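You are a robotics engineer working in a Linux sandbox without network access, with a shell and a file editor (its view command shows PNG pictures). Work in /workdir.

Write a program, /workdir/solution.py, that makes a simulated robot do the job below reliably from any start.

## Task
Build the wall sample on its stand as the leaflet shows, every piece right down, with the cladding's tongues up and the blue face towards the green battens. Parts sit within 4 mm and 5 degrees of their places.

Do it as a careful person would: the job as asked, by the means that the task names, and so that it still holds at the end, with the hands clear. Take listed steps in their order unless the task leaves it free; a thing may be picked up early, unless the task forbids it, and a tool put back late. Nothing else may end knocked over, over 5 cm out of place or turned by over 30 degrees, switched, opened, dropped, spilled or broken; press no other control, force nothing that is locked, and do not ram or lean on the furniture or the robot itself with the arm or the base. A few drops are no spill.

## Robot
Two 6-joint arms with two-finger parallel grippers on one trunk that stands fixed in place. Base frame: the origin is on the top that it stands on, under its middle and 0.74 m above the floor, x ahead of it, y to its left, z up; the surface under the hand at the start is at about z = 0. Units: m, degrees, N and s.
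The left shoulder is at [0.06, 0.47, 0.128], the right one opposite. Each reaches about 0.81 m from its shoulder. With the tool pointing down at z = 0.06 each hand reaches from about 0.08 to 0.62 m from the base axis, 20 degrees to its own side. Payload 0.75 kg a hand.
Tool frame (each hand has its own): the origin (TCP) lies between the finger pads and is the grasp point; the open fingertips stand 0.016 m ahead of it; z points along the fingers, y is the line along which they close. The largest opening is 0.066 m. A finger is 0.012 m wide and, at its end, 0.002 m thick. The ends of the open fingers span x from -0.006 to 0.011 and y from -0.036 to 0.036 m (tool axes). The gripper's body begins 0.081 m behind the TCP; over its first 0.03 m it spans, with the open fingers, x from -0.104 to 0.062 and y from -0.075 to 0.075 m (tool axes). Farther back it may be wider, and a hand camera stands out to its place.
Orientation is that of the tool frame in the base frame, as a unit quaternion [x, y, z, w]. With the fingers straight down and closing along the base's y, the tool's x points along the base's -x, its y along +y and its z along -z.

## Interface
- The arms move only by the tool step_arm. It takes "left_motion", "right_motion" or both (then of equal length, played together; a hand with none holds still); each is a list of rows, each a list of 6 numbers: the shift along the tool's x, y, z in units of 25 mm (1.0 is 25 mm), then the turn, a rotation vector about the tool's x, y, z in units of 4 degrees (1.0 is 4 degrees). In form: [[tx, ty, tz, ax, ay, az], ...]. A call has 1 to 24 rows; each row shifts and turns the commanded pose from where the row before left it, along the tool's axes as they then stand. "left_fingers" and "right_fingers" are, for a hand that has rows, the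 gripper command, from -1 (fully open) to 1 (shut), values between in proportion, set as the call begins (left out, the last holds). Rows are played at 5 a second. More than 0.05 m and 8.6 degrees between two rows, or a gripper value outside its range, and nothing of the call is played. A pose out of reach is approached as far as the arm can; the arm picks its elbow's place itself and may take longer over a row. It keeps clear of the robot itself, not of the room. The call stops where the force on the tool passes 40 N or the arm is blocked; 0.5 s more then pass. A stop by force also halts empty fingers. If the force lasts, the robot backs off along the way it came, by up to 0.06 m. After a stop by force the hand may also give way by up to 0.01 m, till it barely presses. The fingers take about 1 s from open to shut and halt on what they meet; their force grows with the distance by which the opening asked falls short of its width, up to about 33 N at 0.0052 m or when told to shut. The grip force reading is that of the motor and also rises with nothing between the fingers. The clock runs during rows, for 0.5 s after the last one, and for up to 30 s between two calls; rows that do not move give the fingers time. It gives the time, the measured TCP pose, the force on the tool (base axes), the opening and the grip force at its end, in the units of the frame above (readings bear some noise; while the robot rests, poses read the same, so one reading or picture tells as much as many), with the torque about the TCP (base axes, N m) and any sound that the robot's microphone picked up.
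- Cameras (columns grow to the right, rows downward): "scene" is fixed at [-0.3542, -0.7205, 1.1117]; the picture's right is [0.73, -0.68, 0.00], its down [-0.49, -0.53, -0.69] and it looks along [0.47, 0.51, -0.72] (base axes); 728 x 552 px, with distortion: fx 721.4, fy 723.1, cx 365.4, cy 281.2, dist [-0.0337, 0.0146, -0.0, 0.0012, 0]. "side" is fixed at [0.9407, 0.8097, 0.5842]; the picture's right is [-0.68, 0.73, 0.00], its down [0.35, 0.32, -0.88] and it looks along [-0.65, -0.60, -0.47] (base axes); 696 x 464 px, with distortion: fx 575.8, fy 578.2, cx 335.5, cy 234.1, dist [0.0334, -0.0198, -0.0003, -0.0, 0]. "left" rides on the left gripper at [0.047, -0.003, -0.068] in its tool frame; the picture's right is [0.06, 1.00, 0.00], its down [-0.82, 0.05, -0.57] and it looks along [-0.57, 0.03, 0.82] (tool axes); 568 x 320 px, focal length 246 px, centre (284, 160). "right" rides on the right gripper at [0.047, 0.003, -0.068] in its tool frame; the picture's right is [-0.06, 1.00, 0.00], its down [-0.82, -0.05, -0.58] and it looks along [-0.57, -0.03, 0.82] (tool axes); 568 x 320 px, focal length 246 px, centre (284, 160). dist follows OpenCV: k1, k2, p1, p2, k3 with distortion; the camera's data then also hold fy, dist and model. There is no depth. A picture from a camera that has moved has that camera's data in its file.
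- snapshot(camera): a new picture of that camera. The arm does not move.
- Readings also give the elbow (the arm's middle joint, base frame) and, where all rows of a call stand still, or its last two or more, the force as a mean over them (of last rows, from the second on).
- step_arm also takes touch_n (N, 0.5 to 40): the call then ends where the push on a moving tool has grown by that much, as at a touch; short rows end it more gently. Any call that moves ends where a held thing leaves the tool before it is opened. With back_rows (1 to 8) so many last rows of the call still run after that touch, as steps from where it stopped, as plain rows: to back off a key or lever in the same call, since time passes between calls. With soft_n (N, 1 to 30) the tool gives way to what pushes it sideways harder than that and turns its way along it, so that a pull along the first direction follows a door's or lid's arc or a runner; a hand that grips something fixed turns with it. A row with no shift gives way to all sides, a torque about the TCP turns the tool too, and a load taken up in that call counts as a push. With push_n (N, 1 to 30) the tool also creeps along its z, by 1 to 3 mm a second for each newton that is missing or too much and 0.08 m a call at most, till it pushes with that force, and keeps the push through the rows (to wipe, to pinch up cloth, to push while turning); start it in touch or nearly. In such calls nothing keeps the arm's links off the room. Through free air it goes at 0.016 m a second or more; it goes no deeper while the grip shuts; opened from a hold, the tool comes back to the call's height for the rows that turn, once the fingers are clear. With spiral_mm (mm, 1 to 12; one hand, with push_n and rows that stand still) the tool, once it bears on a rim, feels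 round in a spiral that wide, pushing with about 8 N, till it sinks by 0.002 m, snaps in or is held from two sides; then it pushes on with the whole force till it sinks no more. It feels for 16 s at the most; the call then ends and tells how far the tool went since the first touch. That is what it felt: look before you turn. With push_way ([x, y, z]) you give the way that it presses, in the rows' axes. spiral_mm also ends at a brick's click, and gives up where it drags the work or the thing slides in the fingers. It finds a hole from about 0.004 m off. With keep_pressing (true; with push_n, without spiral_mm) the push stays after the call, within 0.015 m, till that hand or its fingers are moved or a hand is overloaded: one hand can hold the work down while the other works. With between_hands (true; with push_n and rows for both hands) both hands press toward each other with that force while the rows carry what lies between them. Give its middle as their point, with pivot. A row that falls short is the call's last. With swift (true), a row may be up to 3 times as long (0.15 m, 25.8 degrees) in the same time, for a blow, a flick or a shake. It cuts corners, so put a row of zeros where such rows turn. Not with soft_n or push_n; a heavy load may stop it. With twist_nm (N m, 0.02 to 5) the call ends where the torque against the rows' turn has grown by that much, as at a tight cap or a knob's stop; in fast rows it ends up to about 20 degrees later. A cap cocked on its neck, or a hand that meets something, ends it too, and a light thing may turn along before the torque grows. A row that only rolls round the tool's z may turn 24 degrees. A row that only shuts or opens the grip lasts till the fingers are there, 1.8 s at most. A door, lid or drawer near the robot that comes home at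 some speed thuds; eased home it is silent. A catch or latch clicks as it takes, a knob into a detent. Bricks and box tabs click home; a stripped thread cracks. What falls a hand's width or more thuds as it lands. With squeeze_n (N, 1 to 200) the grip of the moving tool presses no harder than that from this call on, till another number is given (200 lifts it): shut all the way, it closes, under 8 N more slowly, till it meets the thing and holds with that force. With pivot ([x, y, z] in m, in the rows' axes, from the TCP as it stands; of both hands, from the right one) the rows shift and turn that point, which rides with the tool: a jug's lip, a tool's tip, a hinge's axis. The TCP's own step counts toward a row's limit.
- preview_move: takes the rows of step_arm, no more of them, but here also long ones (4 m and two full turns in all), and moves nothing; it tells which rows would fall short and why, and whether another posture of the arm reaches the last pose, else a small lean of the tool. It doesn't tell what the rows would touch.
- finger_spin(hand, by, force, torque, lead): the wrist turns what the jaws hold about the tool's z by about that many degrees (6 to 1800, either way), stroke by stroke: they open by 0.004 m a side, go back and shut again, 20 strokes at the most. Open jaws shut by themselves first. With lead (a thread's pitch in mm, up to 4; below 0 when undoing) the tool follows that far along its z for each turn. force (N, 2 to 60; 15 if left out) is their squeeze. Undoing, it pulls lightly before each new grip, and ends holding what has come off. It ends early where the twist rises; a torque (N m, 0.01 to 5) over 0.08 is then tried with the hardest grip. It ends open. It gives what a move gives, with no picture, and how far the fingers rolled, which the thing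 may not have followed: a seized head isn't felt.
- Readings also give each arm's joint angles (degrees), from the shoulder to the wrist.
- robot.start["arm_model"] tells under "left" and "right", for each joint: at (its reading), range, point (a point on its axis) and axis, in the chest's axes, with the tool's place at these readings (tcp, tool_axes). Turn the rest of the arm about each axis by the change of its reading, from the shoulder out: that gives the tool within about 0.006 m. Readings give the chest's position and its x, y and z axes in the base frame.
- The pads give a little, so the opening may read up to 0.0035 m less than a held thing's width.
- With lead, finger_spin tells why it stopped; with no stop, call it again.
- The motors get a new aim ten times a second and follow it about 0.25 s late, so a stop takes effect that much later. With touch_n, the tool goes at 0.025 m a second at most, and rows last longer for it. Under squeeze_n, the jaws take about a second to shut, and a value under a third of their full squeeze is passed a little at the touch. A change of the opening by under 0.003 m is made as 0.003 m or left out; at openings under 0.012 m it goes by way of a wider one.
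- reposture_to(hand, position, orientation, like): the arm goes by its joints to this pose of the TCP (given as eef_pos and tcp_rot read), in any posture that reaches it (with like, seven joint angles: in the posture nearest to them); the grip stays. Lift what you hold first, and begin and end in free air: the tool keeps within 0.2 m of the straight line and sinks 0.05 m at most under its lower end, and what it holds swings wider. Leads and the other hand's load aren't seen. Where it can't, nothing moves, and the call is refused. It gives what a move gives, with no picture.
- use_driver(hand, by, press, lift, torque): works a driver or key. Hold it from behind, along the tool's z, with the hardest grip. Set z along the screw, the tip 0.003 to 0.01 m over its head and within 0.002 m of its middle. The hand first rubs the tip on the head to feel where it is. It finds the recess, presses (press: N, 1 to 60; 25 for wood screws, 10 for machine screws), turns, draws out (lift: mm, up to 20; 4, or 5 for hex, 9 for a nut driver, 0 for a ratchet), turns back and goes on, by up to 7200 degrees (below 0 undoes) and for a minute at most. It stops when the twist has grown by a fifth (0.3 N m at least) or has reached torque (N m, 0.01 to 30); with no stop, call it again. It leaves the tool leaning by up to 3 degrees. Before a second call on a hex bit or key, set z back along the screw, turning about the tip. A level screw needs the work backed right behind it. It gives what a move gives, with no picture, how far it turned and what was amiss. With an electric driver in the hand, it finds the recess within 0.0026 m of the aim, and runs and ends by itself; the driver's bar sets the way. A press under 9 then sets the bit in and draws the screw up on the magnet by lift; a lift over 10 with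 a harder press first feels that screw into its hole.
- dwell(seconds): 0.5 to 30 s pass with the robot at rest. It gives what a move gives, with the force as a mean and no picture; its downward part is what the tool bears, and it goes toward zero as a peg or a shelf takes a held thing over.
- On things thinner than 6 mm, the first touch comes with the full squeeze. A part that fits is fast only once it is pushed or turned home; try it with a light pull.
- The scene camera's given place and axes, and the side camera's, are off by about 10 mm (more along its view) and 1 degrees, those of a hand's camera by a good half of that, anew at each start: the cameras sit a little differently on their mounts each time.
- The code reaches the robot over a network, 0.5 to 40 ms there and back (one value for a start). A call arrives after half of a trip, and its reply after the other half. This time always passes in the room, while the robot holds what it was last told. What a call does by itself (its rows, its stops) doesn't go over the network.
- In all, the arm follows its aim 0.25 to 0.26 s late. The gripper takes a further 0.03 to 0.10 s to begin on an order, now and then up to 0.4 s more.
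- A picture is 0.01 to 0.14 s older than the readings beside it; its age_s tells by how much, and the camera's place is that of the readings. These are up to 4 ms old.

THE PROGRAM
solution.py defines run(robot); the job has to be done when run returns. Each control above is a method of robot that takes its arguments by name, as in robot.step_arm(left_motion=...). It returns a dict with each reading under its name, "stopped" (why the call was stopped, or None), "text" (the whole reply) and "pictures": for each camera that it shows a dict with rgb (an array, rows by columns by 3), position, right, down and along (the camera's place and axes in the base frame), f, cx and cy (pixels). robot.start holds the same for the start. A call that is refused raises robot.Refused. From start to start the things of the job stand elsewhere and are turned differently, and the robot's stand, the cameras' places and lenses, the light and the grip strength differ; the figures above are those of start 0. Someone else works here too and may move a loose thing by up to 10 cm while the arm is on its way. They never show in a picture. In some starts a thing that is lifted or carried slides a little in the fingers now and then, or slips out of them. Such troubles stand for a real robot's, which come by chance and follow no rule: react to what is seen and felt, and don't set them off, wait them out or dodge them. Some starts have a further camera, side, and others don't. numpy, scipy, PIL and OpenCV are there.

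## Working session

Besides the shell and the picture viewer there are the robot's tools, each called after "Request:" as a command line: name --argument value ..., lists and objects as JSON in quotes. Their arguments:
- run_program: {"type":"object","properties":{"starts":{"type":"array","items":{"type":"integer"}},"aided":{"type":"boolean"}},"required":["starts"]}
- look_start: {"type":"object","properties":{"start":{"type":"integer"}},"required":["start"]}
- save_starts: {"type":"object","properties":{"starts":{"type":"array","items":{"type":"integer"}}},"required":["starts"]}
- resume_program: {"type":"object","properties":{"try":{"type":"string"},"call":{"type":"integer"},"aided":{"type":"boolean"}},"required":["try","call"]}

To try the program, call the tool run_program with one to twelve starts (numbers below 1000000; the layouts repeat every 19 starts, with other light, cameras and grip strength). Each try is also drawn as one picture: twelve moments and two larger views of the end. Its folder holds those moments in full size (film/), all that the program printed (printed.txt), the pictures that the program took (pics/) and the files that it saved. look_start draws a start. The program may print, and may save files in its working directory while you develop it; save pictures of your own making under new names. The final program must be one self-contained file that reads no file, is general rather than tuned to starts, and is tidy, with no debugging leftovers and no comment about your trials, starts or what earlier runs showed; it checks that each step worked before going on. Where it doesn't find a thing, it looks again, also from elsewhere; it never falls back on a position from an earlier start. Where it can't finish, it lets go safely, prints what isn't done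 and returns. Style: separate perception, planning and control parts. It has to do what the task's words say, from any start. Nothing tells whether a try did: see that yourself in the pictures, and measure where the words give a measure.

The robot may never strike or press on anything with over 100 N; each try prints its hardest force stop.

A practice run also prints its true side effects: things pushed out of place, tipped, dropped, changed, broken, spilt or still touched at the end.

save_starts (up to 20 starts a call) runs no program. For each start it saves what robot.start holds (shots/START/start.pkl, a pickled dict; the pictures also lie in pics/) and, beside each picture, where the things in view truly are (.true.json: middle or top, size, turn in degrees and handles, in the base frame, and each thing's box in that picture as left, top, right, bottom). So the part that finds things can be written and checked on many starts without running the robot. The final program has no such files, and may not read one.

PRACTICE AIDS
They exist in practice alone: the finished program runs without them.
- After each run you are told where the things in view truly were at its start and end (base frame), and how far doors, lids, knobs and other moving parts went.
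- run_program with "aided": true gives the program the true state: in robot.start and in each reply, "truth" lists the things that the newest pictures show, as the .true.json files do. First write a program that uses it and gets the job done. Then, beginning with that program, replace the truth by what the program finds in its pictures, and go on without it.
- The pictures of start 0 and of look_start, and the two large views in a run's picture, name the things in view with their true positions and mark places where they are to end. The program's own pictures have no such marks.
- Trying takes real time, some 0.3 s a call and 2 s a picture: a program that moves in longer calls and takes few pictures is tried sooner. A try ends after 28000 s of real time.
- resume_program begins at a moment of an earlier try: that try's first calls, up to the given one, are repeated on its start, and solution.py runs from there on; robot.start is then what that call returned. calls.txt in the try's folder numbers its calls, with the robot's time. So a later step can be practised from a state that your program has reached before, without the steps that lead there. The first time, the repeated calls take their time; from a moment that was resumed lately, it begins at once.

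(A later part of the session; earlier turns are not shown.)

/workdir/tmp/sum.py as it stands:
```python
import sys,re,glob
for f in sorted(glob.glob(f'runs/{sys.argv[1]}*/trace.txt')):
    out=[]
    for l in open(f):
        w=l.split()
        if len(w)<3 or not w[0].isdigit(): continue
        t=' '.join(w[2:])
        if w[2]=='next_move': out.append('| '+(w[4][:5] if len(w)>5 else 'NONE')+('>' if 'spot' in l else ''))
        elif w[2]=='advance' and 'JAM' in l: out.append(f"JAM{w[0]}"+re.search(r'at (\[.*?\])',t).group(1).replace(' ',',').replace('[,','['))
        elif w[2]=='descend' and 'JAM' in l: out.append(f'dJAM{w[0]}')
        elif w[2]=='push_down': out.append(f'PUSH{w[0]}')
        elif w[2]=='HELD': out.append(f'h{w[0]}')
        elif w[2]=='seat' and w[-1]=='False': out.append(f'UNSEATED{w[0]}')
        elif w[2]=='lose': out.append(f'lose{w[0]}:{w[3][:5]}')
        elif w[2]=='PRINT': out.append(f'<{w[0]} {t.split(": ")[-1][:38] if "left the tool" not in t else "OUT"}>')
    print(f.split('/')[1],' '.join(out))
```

Request:
run_program --starts '[76,77,78,79,80,81,82,84,87,90,93,94]' --aided true

```text
start 76: the program ran to its end; ended at 1234 s after 887 calls; force stops 0; side effects: none; picture: runs/023_start76/film.png
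truly, at the start (base frame, m): sample stand middle [0.201, 0.095, 0.079], turned 174.0 degrees; plasterboard piece middle [0.285, 0.37, 0.066], turned -90.0 degrees; strand board piece middle [0.285, 0.42, 0.085], turned -90.0 degrees; fibre board piece middle [0.285, 0.31, 0.092], turned -90.0 degrees; treated batten middle [0.218, 0.622, 0.013], turned -132.0 degrees; tenoned stud middle [0.357, -0.105, 0.074], turned 32.0 degrees; treated batten middle [0.333, 0.554, 0.079], turned 23.0 degrees; tenoned stud middle [0.425, -0.188, 0.074], turned -4.0 degrees; insulation block middle [0.566, -0.269, 0.06], turned 7.0 degrees; top plate middle [0.206, -0.324, 0.015], turned -170.0 degrees; cladding board middle [0.219, -0.143, 0.023], turned -2.0 degrees; cladding board middle [0.438, 0.11, 0.023], turned 78.0 degrees; cladding board middle [0.431, -0.017, 0.023], turned -79.0 degrees
truly, at the end (base frame, m): sample stand middle [0.201, 0.095, 0.079], turned 174.0 degrees; plasterboard piece middle [0.284, 0.087, 0.072], turned -6.0 degrees; strand board piece middle [0.266, 0.089, 0.091], turned -6.0 degrees; fibre board piece middle [0.182, 0.098, 0.098], turned 174.0 degrees; treated batten middle [0.15, 0.056, 0.091], turned -5.0 degrees; tenoned stud middle [0.231, 0.146, 0.138], turned -6.0 degrees; treated batten middle [0.159, 0.145, 0.091], turned 174.0 degrees; tenoned stud middle [0.22, 0.04, 0.138], turned -6.0 degrees; insulation block middle [0.224, 0.094, 0.124], turned -6.0 degrees; top plate middle [0.226, 0.093, 0.199], turned -6.0 degrees; cladding board middle [0.128, 0.103, 0.097], turned -6.0 degrees; cladding board middle [0.127, 0.103, 0.057], turned -6.0 degrees; cladding board middle [0.127, 0.102, 0.137], turned -6.0 degrees
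883 The wall sample is built.
calls 887 real 2565 cpu 148 t 1234.1 rss 338

start 77: the program ran to its end; ended at 1534 s after 1051 calls; force stops 0; side effects: none; picture: runs/023_start77/film.png
truly, at the start (base frame, m): sample stand middle [0.208, -0.045, 0.079], turned 87.0 degrees; plasterboard piece middle [0.285, 0.17, 0.066], turned -90.0 degrees; strand board piece middle [0.285, 0.23, 0.085], turned -90.0 degrees; fibre board piece middle [0.285, 0.11, 0.092], turned -90.0 degrees; treated batten middle [0.105, 0.263, 0.019], turned -5.0 degrees; tenoned stud middle [0.388, -0.015, 0.074], turned -126.0 degrees; treated batten middle [0.314, 0.434, 0.079], turned -127.0 degrees; tenoned stud middle [0.448, -0.207, 0.074], turned -57.0 degrees; insulation block middle [0.484, -0.487, 0.06], turned 119.0 degrees; top plate middle [0.331, -0.417, 0.015], turned 171.0 degrees; cladding board middle [0.141, -0.233, 0.023], turned 88.0 degrees; cladding board middle [0.32, -0.229, 0.023], turned -107.0 degrees; cladding board middle [0.215, -0.467, 0.023], turned 177.0 degrees; leaflet middle [0.641, -0.088, 0.133], turned -89.0 degrees
truly, at the end (base frame, m): sample stand middle [0.208, -0.045, 0.079], turned 87.0 degrees; plasterboard piece middle [0.203, -0.127, 0.072], turned 87.0 degrees; strand board piece middle [0.205, -0.109, 0.091], turned 87.0 degrees; fibre board piece middle [0.21, -0.025, 0.098], turned 87.0 degrees; treated batten middle [0.167, 0.006, 0.091], turned 87.0 degrees; tenoned stud middle [0.154, -0.066, 0.138], turned -94.0 degrees; treated batten middle [0.256, 0.0, 0.091], turned -94.0 degrees; tenoned stud middle [0.26, -0.072, 0.138], turned -94.0 degrees; insulation block middle [0.208, -0.067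, 0.124], turned -94.0 degrees; top plate middle [0.207, -0.069, 0.199], turned -93.0 degrees; cladding board middle [0.213, 0.03, 0.097], turned 87.0 degrees; cladding board middle [0.213, 0.03, 0.057], turned -93.0 degrees; cladding board middle [0.213, 0.03, 0.137], turned 87.0 degrees
1047 The wall sample is built.
calls 1051 real 3022 cpu 192 t 1533.7 rss 337

start 78: the program ran to its end; ended at 1444 s after 1008 calls; force stops 0; side effects: none; picture: runs/023_start78/film.png
truly, at the start (base frame, m): sample stand middle [0.27, 0.135, 0.079], turned 168.0 degrees; plasterboard piece middle [0.285, 0.37, 0.066], turned -90.0 degrees; strand board piece middle [0.285, 0.42, 0.085], turned -90.0 degrees; fibre board piece middle [0.285, 0.31, 0.092], turned -90.0 degrees; treated batten middle [0.181, 0.578, 0.079], turned 36.0 degrees; tenoned stud middle [0.448, 0.066, 0.074], turned 107.0 degrees; treated batten middle [0.299, 0.591, 0.079], turned 32.0 degrees; tenoned stud middle [0.336, -0.264, 0.074], turned 89.0 degrees; insulation block middle [0.466, -0.174, 0.06], turned -141.0 degrees; top plate middle [0.089, -0.284, 0.015], turned 47.0 degrees; cladding board middle [0.199, -0.029, 0.023], turned -102.0 degrees; cladding board middle [0.377, -0.118, 0.023], turned -173.0 degrees; cladding board middle [0.194, -0.143, 0.023], turned -80.0 degrees
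truly, at the end (base frame, m): sample stand middle [0.27, 0.134, 0.079], turned 168.0 degrees; plasterboard piece middle [0.351, 0.117, 0.072], turned -12.0 degrees; strand board piece middle [0.333, 0.121, 0.091], turned -12.0 degrees; fibre board piece middle [0.25, 0.138, 0.098], turned 168.0 degrees; treated batten middle [0.214, 0.1, 0.091], turned 168.0 degrees; tenoned stud middle [0.305, 0.182, 0.138], turned 168.0 degrees; treated batten middle [0.233, 0.188, 0.091], turned 168.0 degrees; tenoned stud middle [0.283, 0.077, 0.138], turned 168.0 degrees; insulation block middle [0.295, 0.13, 0.124], turned -12.0 degrees; top plate middle [0.294, 0.129, 0.199], turned 168.0 degrees; cladding board middle [0.197, 0.149, 0.057], turned -12.0 degrees; cladding board middle [0.197, 0.149, 0.097], turned 168.0 degrees; cladding board middle [0.197, 0.15, 0.137], turned 168.0 degrees
79 INJECTED
88 Trying the plasterboard again: the stand is not where it was.
1004 The wall sample is built.
calls 1008 real 2880 cpu 174 t 1443.6 rss 338

start 79: the program ran to its end; ended at 1397 s after 1009 calls; force stops 0; side effects: none; picture: runs/023_start79/film.png
truly, at the start (base frame, m): sample stand middle [0.242, 0.025, 0.079], turned -93.0 degrees; plasterboard piece middle [0.285, 0.27, 0.066], turned -90.0 degrees; strand board piece middle [0.285, 0.33, 0.085], turned -90.0 degrees; fibre board piece middle [0.285, 0.21, 0.092], turned -90.0 degrees; treated batten middle [0.338, 0.477, 0.028], turned 90.0 degrees; tenoned stud middle [0.427, -0.184, 0.074], turned 90.0 degrees; treated batten middle [0.476, 0.257, 0.079], turned 22.0 degrees; tenoned stud middle [0.392, -0.276, 0.074], turned -118.0 degrees; insulation block middle [0.518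, -0.423, 0.06], turned 142.0 degrees; top plate middle [0.269, -0.328, 0.015], turned 31.0 degrees; cladding board middle [0.259, -0.156, 0.023], turned -61.0 degrees; cladding board middle [0.074, -0.245, 0.023], turned -51.0 degrees; cladding board middle [0.401, -0.044, 0.023], turned 171.0 degrees; leaflet middle [0.618, 0.052, 0.133], turned -88.0 degrees
truly, at the end (base frame, m): sample stand middle [0.242, 0.025, 0.079], turned -93.0 degrees; plasterboard piece middle [0.247, 0.108, 0.072], turned 87.0 degrees; strand board piece middle [0.246, 0.09, 0.091], turned -93.0 degrees; fibre board piece middle [0.241, 0.005, 0.098], turned -93.0 degrees; treated batten middle [0.285, -0.025, 0.091], turned 87.0 degrees; tenoned stud middle [0.297, 0.046, 0.138], turned 87.0 degrees; treated batten middle [0.195, -0.02, 0.091], turned -93.0 degrees; tenoned stud middle [0.19, 0.052, 0.138], turned -93.0 degrees; insulation block middle [0.243, 0.049, 0.124], turned -93.0 degrees; top plate middle [0.243, 0.049, 0.199], turned 87.0 degrees; cladding board middle [0.238, -0.049, 0.057], turned 87.0 degrees; cladding board middle [0.238, -0.049, 0.137], turned -93.0 degrees; cladding board middle [0.239, -0.049, 0.097], turned -93.0 degrees
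81 INJECTED
90 Trying the plasterboard again: the stand is not where it was.
1006 The wall sample is built.
calls 1009 real 2908 cpu 174 t 1397.2 rss 332

start 80: the program ran to its end; ended at 1357 s after 955 calls; force stops 0; side effects: none; picture: runs/023_start80/film.png
truly, at the start (base frame, m): sample stand middle [0.233, -0.078, 0.079], turned -105.0 degrees; plasterboard piece middle [0.285, 0.17, 0.066], turned -90.0 degrees; strand board piece middle [0.285, 0.23, 0.085], turned -90.0 degrees; fibre board piece middle [0.285, 0.11, 0.092], turned -90.0 degrees; treated batten middle [0.24, 0.295, 0.085], turned -90.0 degrees; tenoned stud middle [0.492, -0.184, 0.074], turned -62.0 degrees; treated batten middle [0.508, 0.227, 0.079], turned 56.0 degrees; tenoned stud middle [0.507, -0.349, 0.074], turned -66.0 degrees; insulation block middle [0.124, -0.274, 0.06], turned -116.0 degrees; top plate middle [0.219, -0.528, 0.015], turned -10.0 degrees; cladding board middle [0.349, -0.279, 0.023], turned -82.0 degrees; cladding board middle [0.348, -0.456, 0.023], turned -16.0 degrees; cladding board middle [0.322, -0.338, 0.023], turned -92.0 degrees; leaflet middle [0.662, -0.063, 0.133], turned -91.0 degrees
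truly, at the end (base frame, m): sample stand middle [0.234, -0.078, 0.079], turned -105.0 degrees; plasterboard piece middle [0.255, 0.002, 0.072], turned 75.0 degrees; strand board piece middle [0.25, -0.016, 0.091], turned 75.0 degrees; fibre board piece middle [0.228, -0.098, 0.098], turned -105.0 degrees; treated batten middle [0.178, -0.112, 0.091], turned -105.0 degrees; tenoned stud middle [0.291, -0.069, 0.138], turned -105.0 degrees; treated batten middle [0.265, -0.136, 0.091], turned -105.0 degrees; tenoned stud middle [0.188, -0.041, 0.138], turned 75.0 degrees; insulation block middle [0.239, -0.054, 0.124], turned -105.0 degrees; top plate middle [0.239, -0.055, 0.199], turned 75.0 degrees; cladding board middle [0.215, -0.15, 0.057], turned 75.0 degrees; cladding board middle [0.214, -0.15, 0.097], turned -105.0 degrees; cladding board middle [0.215, -0.15, 0.137], turned -105.0 degrees
209 INJECTED
218 Trying the cladding board again: the stand is not where it was.
952 The wall sample is built.
calls 955 real 2822 cpu 171 t 1357.4 rss 338

start 81: the program ran to its end; ended at 1518 s after 1064 calls; force stops 0; side effects: none; picture: runs/023_start81/film.png
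truly, at the start (base frame, m): sample stand middle [0.232, 0.126, 0.079], turned -71.0 degrees; plasterboard piece middle [0.285, 0.37, 0.066], turned -90.0 degrees; strand board piece middle [0.285, 0.42, 0.085], turned -90.0 degrees; fibre board piece middle [0.285, 0.31, 0.092], turned -90.0 degrees; treated batten middle [0.32, 0.581, 0.079], turned -38.0 degrees; tenoned stud middle [0.423, 0.157, 0.074], turned 177.0 degrees; treated batten middle [0.505, 0.443, 0.079], turned -16.0 degrees; tenoned stud middle [0.417, -0.023, 0.074], turned 93.0 degrees; insulation block middle [0.516, -0.186, 0.06], turned -86.0 degrees; top plate middle [0.186, -0.285, 0.015], turned -152.0 degrees; cladding board middle [0.225, -0.053, 0.023], turned -90.0 degrees; cladding board middle [0.321, -0.098, 0.023], turned -86.0 degrees; cladding board middle [0.192, -0.143, 0.023], turned -85.0 degrees; leaflet middle [0.612, 0.161, 0.133], turned -104.0 degrees
truly, at the end (base frame, m): sample stand middle [0.232, 0.126, 0.079], turned -71.0 degrees; plasterboard piece middle [0.205, 0.204, 0.072], turned 109.0 degrees; strand board piece middle [0.211, 0.187, 0.091], turned -71.0 degrees; fibre board piece middle [0.239, 0.108, 0.098], turned -71.0 degrees; treated batten middle [0.29, 0.096, 0.091], turned 110.0 degrees; tenoned stud middle [0.173, 0.131, 0.138], turned -71.0 degrees; treated batten middle [0.206, 0.067, 0.091], turned -71.0 degrees; tenoned stud middle [0.275, 0.167, 0.138], turned 109.0 degrees; insulation block middle [0.223, 0.149, 0.124], turned 109.0 degrees; top plate middle [0.224, 0.149, 0.199], turned -71.0 degrees; cladding board middle [0.257, 0.056, 0.057], turned 109.0 degrees; cladding board middle [0.257, 0.056, 0.137], turned 109.0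 degrees; cladding board middle [0.257, 0.057, 0.097], turned -71.0 degrees
422 Trying the batten again: the left arm stopped: stopped in row 6 (left hand): the held thing left the tool; the commanded pose is now the measured one.
504 Trying the batten again: the left arm stopped: stopped in row 6 (left hand): the held thing left the tool; the commanded pose is now the measured one.
solution.py:2216: RuntimeWarning: invalid value encountered in arccos
  def mv(m): return 'None' if m is None else f"{m.body.kind.name} {m.arm.hand} w{m.width/MM:.0f} lean{np.arccos(-m.tool()[2,2])/DEG:.0f} cost{m.cost:.0f} at{m.tool()[:3,3]/MM} grasp{m.grasp[:3,3]/MM} {'' if m.spot is None else 'spot'+str(m.spot[:3,3]/MM)}"
786 INJECTED
794 Trying the stud again: the stand is not where it was.
796 Leaving out one view: the left arm fell short.
1061 The wall sample is built.
calls 1064 real 3115 cpu 192 t 1518.1 rss 337

start 82: the program ran to its end; ended at 1336 s after 960 calls; force stops 0; side effects: none; picture: runs/023_start82/film.png
truly, at the start (base frame, m): sample stand middle [0.197, 0.149, 0.079], turned 92.0 degrees; plasterboard piece middle [0.285, 0.37, 0.066], turned -90.0 degrees; strand board piece middle [0.285, 0.42, 0.085], turned -90.0 degrees; fibre board piece middle [0.285, 0.31, 0.092], turned -90.0 degrees; treated batten middle [0.243, 0.554, 0.079], turned -137.0 degrees; tenoned stud middle [0.539, -0.15, 0.074], turned 137.0 degrees; treated batten middle [0.427, 0.575, 0.079], turned 62.0 degrees; tenoned stud middle [0.432, -0.202, 0.074], turned 173.0 degrees; insulation block middle [0.175, -0.369, 0.06], turned 28.0 degrees; top plate middle [0.306, -0.175, 0.015], turned 17.0 degrees; cladding board middle [0.167, -0.032, 0.023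], turned -99.0 degrees; cladding board middle [0.192, -0.199, 0.023], turned 161.0 degrees; cladding board middle [0.463, 0.113, 0.023], turned 155.0 degrees
truly, at the end (base frame, m): sample stand middle [0.197, 0.149, 0.079], turned 92.0 degrees; plasterboard piece middle [0.2, 0.066, 0.072], turned -88.0 degrees; strand board piece middle [0.199, 0.085, 0.091], turned 92.0 degrees; fibre board piece middle [0.196, 0.169, 0.098], turned 92.0 degrees; treated batten middle [0.15, 0.195, 0.091], turned 92.0 degrees; tenoned stud middle [0.144, 0.123, 0.138], turned 92.0 degrees; treated batten middle [0.24, 0.198, 0.091], turned 92.0 degrees; tenoned stud middle [0.251, 0.127, 0.138], turned -88.0 degrees; insulation block middle [0.197, 0.125, 0.124], turned -88.0 degrees; top plate middle [0.197, 0.126, 0.199], turned -88.0 degrees; cladding board middle [0.195, 0.223, 0.097], turned 92.0 degrees; cladding board middle [0.194, 0.223, 0.137], turned 92.0 degrees; cladding board middle [0.194, 0.223, 0.057], turned 92.0 degrees
125 Trying the strand board again: it is not where it was.
957 The wall sample is built.
calls 960 real 2747 cpu 153 t 1335.8 rss 332

start 84: the program ran to its end; ended at 1556 s after 1084 calls; force stops 0; side effects: none; picture: runs/023_start84/film.png
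truly, at the start (base frame, m): sample stand middle [0.32, 0.017, 0.079], turned 82.0 degrees; plasterboard piece middle [0.285, 0.27, 0.066], turned -90.0 degrees; strand board piece middle [0.285, 0.33, 0.085], turned -90.0 degrees; fibre board piece middle [0.285, 0.21, 0.092], turned -90.0 degrees; treated batten middle [0.236, 0.623, 0.013], turned 100.0 degrees; tenoned stud middle [0.306, -0.353, 0.074], turned 163.0 degrees; treated batten middle [0.409, 0.374, 0.079], turned -1.0 degrees; tenoned stud middle [0.388, -0.189, 0.074], turned 136.0 degrees; insulation block middle [0.547, -0.332, 0.06], turned 141.0 degrees; top plate middle [0.082, -0.287, 0.015], turned -116.0 degrees; cladding board middle [0.245, -0.147, 0.023], turned -95.0 degrees; cladding board middle [0.256, -0.201, 0.023], turned -82.0 degrees; cladding board middle [0.469, -0.069, 0.023], turned -179.0 degrees; leaflet middle [0.619, 0.02, 0.133], turned -94.0 degrees
truly, at the end (base frame, m): sample stand middle [0.32, 0.017, 0.079], turned 82.0 degrees; plasterboard piece middle [0.309, -0.066, 0.072], turned -98.0 degrees; strand board piece middle [0.311, -0.047, 0.091], turned -98.0 degrees; fibre board piece middle [0.323, 0.036, 0.098], turned 82.0 degrees; treated batten middle [0.281, 0.07, 0.091], turned 82.0 degrees; tenoned stud middle [0.264, 0.0, 0.138], turned -97.0 degrees; treated batten middle [0.371, 0.058, 0.091], turned -98.0 degrees; tenoned stud middle [0.37, -0.014, 0.138], turned 83.0 degrees; insulation block middle [0.318, -0.007, 0.124], turned -97.0 degrees; top plate middle [0.317, -0.007, 0.199], turned 82.0 degrees; cladding board middle [0.33, 0.09, 0.137], turned 82.0 degrees; cladding board middle [0.33, 0.09, 0.097], turned -98.0 degrees;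 cladding board middle [0.33, 0.09, 0.057], turned -98.0 degrees
649 Trying the fibre board again: it is not where it was.
1011 Trying the top plate again: the right arm fell short.
1081 The wall sample is built.
calls 1084 real 3133 cpu 192 t 1555.7 rss 338

start 87: the program ran to its end; ended at 1296 s after 913 calls; force stops 0; side effects: none; picture: runs/023_start87/film.png
truly, at the start (base frame, m): sample stand middle [0.195, -0.086, 0.079], turned -100.0 degrees; plasterboard piece middle [0.285, 0.17, 0.066], turned -90.0 degrees; strand board piece middle [0.285, 0.23, 0.085], turned -90.0 degrees; fibre board piece middle [0.285, 0.11, 0.092], turned -90.0 degrees; treated batten middle [0.222, 0.402, 0.079], turned -146.0 degrees; tenoned stud middle [0.611, -0.263, 0.074], turned -138.0 degrees; treated batten middle [0.457, 0.348, 0.079], turned -64.0 degrees; tenoned stud middle [0.452, 0.078, 0.074], turned -168.0 degrees; insulation block middle [0.286, -0.587, 0.06], turned 77.0 degrees; top plate middle [0.272, -0.374, 0.015], turned 180.0 degrees; cladding board middle [0.237, -0.246, 0.023], turned -86.0 degrees; cladding board middle [0.024, -0.285, 0.023], turned -2.0 degrees; cladding board middle [0.402, -0.291, 0.023], turned 133.0 degrees; leaflet middle [0.644, 0.039, 0.133], turned -95.0 degrees
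truly, at the end (base frame, m): sample stand middle [0.195, -0.086, 0.079], turned -100.0 degrees; plasterboard piece middle [0.21, -0.005, 0.072], turned -100.0 degrees; strand board piece middle [0.206, -0.022, 0.091], turned 80.0 degrees; fibre board piece middle [0.191, -0.106, 0.098], turned -100.0 degrees; treated batten middle [0.23, -0.141, 0.091], turned -100.0 degrees; tenoned stud middle [0.252, -0.072, 0.138], turned -100.0 degrees; treated batten middle [0.142, -0.125, 0.091], turned 80.0 degrees; tenoned stud middle [0.146, -0.053, 0.138], turned 79.0 degrees; insulation block middle [0.199, -0.061, 0.124], turned 80.0 degrees; top plate middle [0.199, -0.062, 0.199], turned 80.0 degrees; cladding board middle [0.182, -0.159, 0.097], turned 80.0 degrees; cladding board middle [0.182, -0.159, 0.137], turned -100.0 degrees; cladding board middle [0.181, -0.159, 0.057], turned -100.0 degrees
910 The wall sample is built.
calls 913 real 2771 cpu 174 t 1296.2 rss 338

start 90: the program ran to its end; ended at 1377 s after 971 calls; force stops 0; side effects: none; picture: runs/023_start90/film.png
truly, at the start (base frame, m): sample stand middle [0.189, 0.074, 0.079], turned -4.0 degrees; plasterboard piece middle [0.285, 0.27, 0.066], turned -90.0 degrees; strand board piece middle [0.285, 0.33, 0.085], turned -90.0 degrees; fibre board piece middle [0.285, 0.21, 0.092], turned -90.0 degrees; treated batten middle [0.007, 0.339, 0.079], turned 120.0 degrees; tenoned stud middle [0.362, -0.043, 0.074], turned -171.0 degrees; treated batten middle [0.33, 0.395, 0.085], turned -90.0 degrees; tenoned stud middle [0.506, -0.365, 0.074], turned -99.0 degrees; insulation block middle [0.465, -0.175, 0.06], turned 1.0 degrees; top plate middle [0.29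, -0.461, 0.015], turned -129.0 degrees; cladding board middle [0.234, -0.121, 0.023], turned -72.0 degrees; cladding board middle [0.322, -0.286, 0.023], turned -167.0 degrees; cladding board middle [0.025, -0.207, 0.023], turned 5.0 degrees; leaflet middle [0.641, 0.089, 0.133], turned -88.0 degrees
truly, at the end (base frame, m): sample stand middle [0.189, 0.074, 0.079], turned -4.0 degrees; plasterboard piece middle [0.107, 0.08, 0.072], turned -4.0 degrees; strand board piece middle [0.125, 0.078, 0.091], turned 176.0 degrees; fibre board piece middle [0.209, 0.073, 0.098], turned -4.0 degrees; treated batten middle [0.24, 0.116, 0.091], turned -4.0 degrees; tenoned stud middle [0.162, 0.023, 0.138], turned 176.0 degrees; treated batten middle [0.234, 0.026, 0.091], turned 176.0 degrees; tenoned stud middle [0.169, 0.129, 0.138], turned 176.0 degrees; insulation block middle [0.166, 0.075, 0.124], turned 176.0 degrees; top plate middle [0.165, 0.076, 0.199], turned 176.0 degrees; cladding board middle [0.264, 0.07, 0.097], turned -4.0 degrees; cladding board middle [0.264, 0.07, 0.057], turned -4.0 degrees; cladding board middle [0.263, 0.07, 0.137], turned -4.0 degrees
solution.py:2216: RuntimeWarning: invalid value encountered in arccos
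  def mv(m): return 'None' if m is None else f"{m.body.kind.name} {m.arm.hand} w{m.width/MM:.0f} lean{np.arccos(-m.tool()[2,2])/DEG:.0f} cost{m.cost:.0f} at{m.tool()[:3,3]/MM} grasp{m.grasp[:3,3]/MM} {'' if m.spot is None else 'spot'+str(m.spot[:3,3]/MM)}"
499 Trying the batten again: it is not where it was.
966 The wall sample is built.
calls 971 real 2965 cpu 188 t 1377.0 rss 337

start 93: the program ran to its end; ended at 1369 s after 963 calls; force stops 0; side effects: none; picture: runs/023_start93/film.png
truly, at the start (base frame, m): sample stand middle [0.328, 0.149, 0.079], turned -157.0 degrees; plasterboard piece middle [0.285, 0.37, 0.066], turned -90.0 degrees; strand board piece middle [0.285, 0.42, 0.085], turned -90.0 degrees; fibre board piece middle [0.285, 0.31, 0.092], turned -90.0 degrees; treated batten middle [0.307, 0.624, 0.079], turned 68.0 degrees; tenoned stud middle [0.375, -0.063, 0.074], turned 83.0 degrees; treated batten middle [0.485, 0.522, 0.079], turned 19.0 degrees; tenoned stud middle [0.086, -0.168, 0.074], turned 111.0 degrees; insulation block middle [0.371, -0.275, 0.06], turned -47.0 degrees; top plate middle [0.192, -0.293, 0.015], turned 135.0 degrees; cladding board middle [0.501, -0.153, 0.023], turned 180.0 degrees; cladding board middle [0.154, -0.077, 0.023], turned -68.0 degrees; cladding board middle [0.341, -0.163, 0.023], turned -72.0 degrees
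truly, at the end (base frame, m): sample stand middle [0.328, 0.149, 0.079], turned -157.0 degrees; plasterboard piece middle [0.404, 0.181, 0.072], turned -157.0 degrees; strand board piece middle [0.388, 0.174, 0.091], turned 23.0 degrees; fibre board piece middle [0.31, 0.141, 0.098], turned -157.0 degrees; treated batten middle [0.267, 0.172, 0.091], turned -157.0 degrees; tenoned stud middle [0.33, 0.207, 0.138], turned -157.0 degrees; treated batten middle [0.302, 0.089, 0.091], turned 23.0 degrees; tenoned stud middle [0.371, 0.109, 0.138], turned 23.0 degrees; insulation block middle [0.351, 0.159, 0.124], turned -157.0 degrees; top plate middle [0.351, 0.158, 0.199], turned 23.0 degrees; cladding board middle [0.26, 0.119, 0.097], turned -157.0 degrees; cladding board middle [0.259, 0.119, 0.057], turned 23.0 degrees; cladding board middle [0.26, 0.12, 0.137], turned 23.0 degrees
124 Trying the strand board again: it is not where it was.
960 The wall sample is built.
calls 963 real 2859 cpu 170 t 1369.2 rss 331

start 94: the program ran to its end; ended at 1253 s after 876 calls; force stops 0; side effects: none; picture: runs/023_start94/film.png
truly, at the start (base frame, m): sample stand middle [0.214, -0.058, 0.079], turned -7.0 degrees; plasterboard piece middle [0.285, 0.17, 0.066], turned -90.0 degrees; strand board piece middle [0.285, 0.23, 0.085], turned -90.0 degrees; fibre board piece middle [0.285, 0.11, 0.092], turned -90.0 degrees; treated batten middle [0.108, 0.323, 0.079], turned -104.0 degrees; tenoned stud middle [0.255, -0.23, 0.074], turned 90.0 degrees; treated batten middle [0.46, 0.286, 0.079], turned -119.0 degrees; tenoned stud middle [0.235, -0.409, 0.074], turned -176.0 degrees; insulation block middle [0.334, -0.421, 0.06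], turned 112.0 degrees; top plate middle [0.23, -0.59, 0.015], turned -29.0 degrees; cladding board middle [0.479, -0.295, 0.023], turned -8.0 degrees; cladding board middle [0.416, -0.005, 0.023], turned 177.0 degrees; cladding board middle [0.357, -0.332, 0.023], turned 78.0 degrees
truly, at the end (base frame, m): sample stand middle [0.214, -0.058, 0.079], turned -7.0 degrees; plasterboard piece middle [0.132, -0.048, 0.072], turned -7.0 degrees; strand board piece middle [0.15, -0.05, 0.091], turned 173.0 degrees; fibre board piece middle [0.234, -0.06, 0.098], turned -7.0 degrees; treated batten middle [0.267, -0.019, 0.091], turned -7.0 degrees; tenoned stud middle [0.184, -0.108, 0.138], turned -7.0 degrees; treated batten middle [0.256, -0.108, 0.091], turned 173.0 degrees; tenoned stud middle [0.197, -0.002, 0.138], turned -6.0 degrees; insulation block middle [0.191, -0.055, 0.124], turned 173.0 degrees; top plate middle [0.191, -0.055, 0.199], turned 173.0 degrees; cladding board middle [0.288, -0.067, 0.057], turned -7.0 degrees; cladding board middle [0.288, -0.066, 0.097], turned 173.0 degrees; cladding board middle [0.288, -0.066, 0.137], turned -7.0 degrees
799 Trying the top plate again: it is not where it was.
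874 The wall sample is built.
calls 876 real 2625 cpu 178 t 1252.8 rss 338
```

```bash
cd /workdir; python3 tmp/sum.py 023; ls runs/023_start94 runs/023_start94/film; ls runs | tail -3
```

```text
023_start76 | plast | stran | cladd | cladd | cladd> | cladd | batte | batte> | batte | fibre | insul> | insul PUSH675 | stud | stud | top <883 PRINT The wall sample is built.>
023_start77 | plast> | plast | stran> | stran> | stran | cladd | cladd | cladd> h436 h441 | cladd | batte | batte> | batte | fibre> | fibre> | fibre | insul | stud | stud> | stud | top <1047 PRINT The wall sample is built.>
023_start78 | plast <79 PRINT INJECTED> lose88:stand <88 the stand is not where it was.> | plast | stran | cladd | cladd> | cladd | cladd> | cladd | batte | batte | fibre | insul> | insul | stud | stud | top> | top <1004 PRINT The wall sample is built.>
023_start79 | plast <81 PRINT INJECTED> lose90:stand <90 the stand is not where it was.> | plast | stran | cladd | cladd | cladd | batte | batte JAM524[50.6,47.1,31.7,0.2,-0.4,0.5] | fibre | insul> | insul | stud | stud | top> | top <1006 PRINT The wall sample is built.>
023_start80 | plast | stran | cladd <209 PRINT INJECTED> lose218:stand <218 the stand is not where it was.> | cladd | cladd | cladd | batte | batte | fibre> | fibre | insul h725 | stud | stud | top <952 PRINT The wall sample is built.>
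023_start81 | plast | stran | cladd | cladd h278 | cladd | cladd | batte <422 OUT> lose425:batte UNSEATED425 | batte | batte <504 OUT> lose507:batte UNSEATED507 | batte> | batte | fibre | insul> | insul | stud <786 PRINT INJECTED> lose794:stand <794 the stand is not where it was.> <796 the left arm fell short.> | stud | stud | top> | top <1061 PRINT The wall sample is built.>
023_start82 | plast | stran <125 it is not where it was.> lose125:stran | stran | cladd | cladd | cladd h379 | batte | batte | fibre | insul | stud JAM701[-21.9,-55.1,78.9,0.1,-0.6,-0.6] | stud> | stud | top> | top <957 PRINT The wall sample is built.>
023_start84 | plast> | plast | stran | cladd> h250 | cladd | cladd> | cladd | cladd> | cladd | batte | batte> | batte | fibre <649 it is not where it was.> lose649:fibre | fibre | insul | stud | stud | top> <1011 the right arm fell short.> lose1011:top | top JAM1073[-22.5,-0.8,187.8,0.5,-1.6,-0.,] <1081 PRINT The wall sample is built.>
023_start87 | plast | stran> | stran | cladd | cladd | cladd | batte> | batte | batte | fibre> | fibre | insul | stud JAM729[-21.4,-59.5,131.6,-0.,-3.6,0.7] h731 | stud | top <910 PRINT The wall sample is built.>
023_start90 | plast> | plast | stran | cladd | cladd | cladd | batte | batte h482 | batte lose499:batte <499 it is not where it was.> | batte | fibre | insul> h647 h651 | insul | stud | stud> | stud | top <966 PRINT The wall sample is built.>
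023_start93 | plast | stran <124 it is not where it was.> lose124:stran | stran h159 | cladd | cladd> | cladd | cladd | batte | batte | fibre | insul> | insul | stud | stud> | stud | top> | top <960 PRINT The wall sample is built.>
023_start94 | plast> | plast | stran | cladd | cladd | cladd | batte> | batte | batte | fibre | insul h642 | stud | stud | top lose799:top <799 it is not where it was.> | top <874 PRINT The wall sample is built.>
runs/023_start94:
calls.txt
ctl.pkl
film
film.png
pics
printed.txt
solution.py
st
trace.txt

runs/023_start94/film:
00_0s.png
01_38s.png
02_79s.png
03_153s.png
04_217s.png
05_311s.png
06_394s.png
07_548s.png
08_755s.png
09_931s.png
10_1090s.png
11_1253s.png
023_start90
023_start93
023_start94
```

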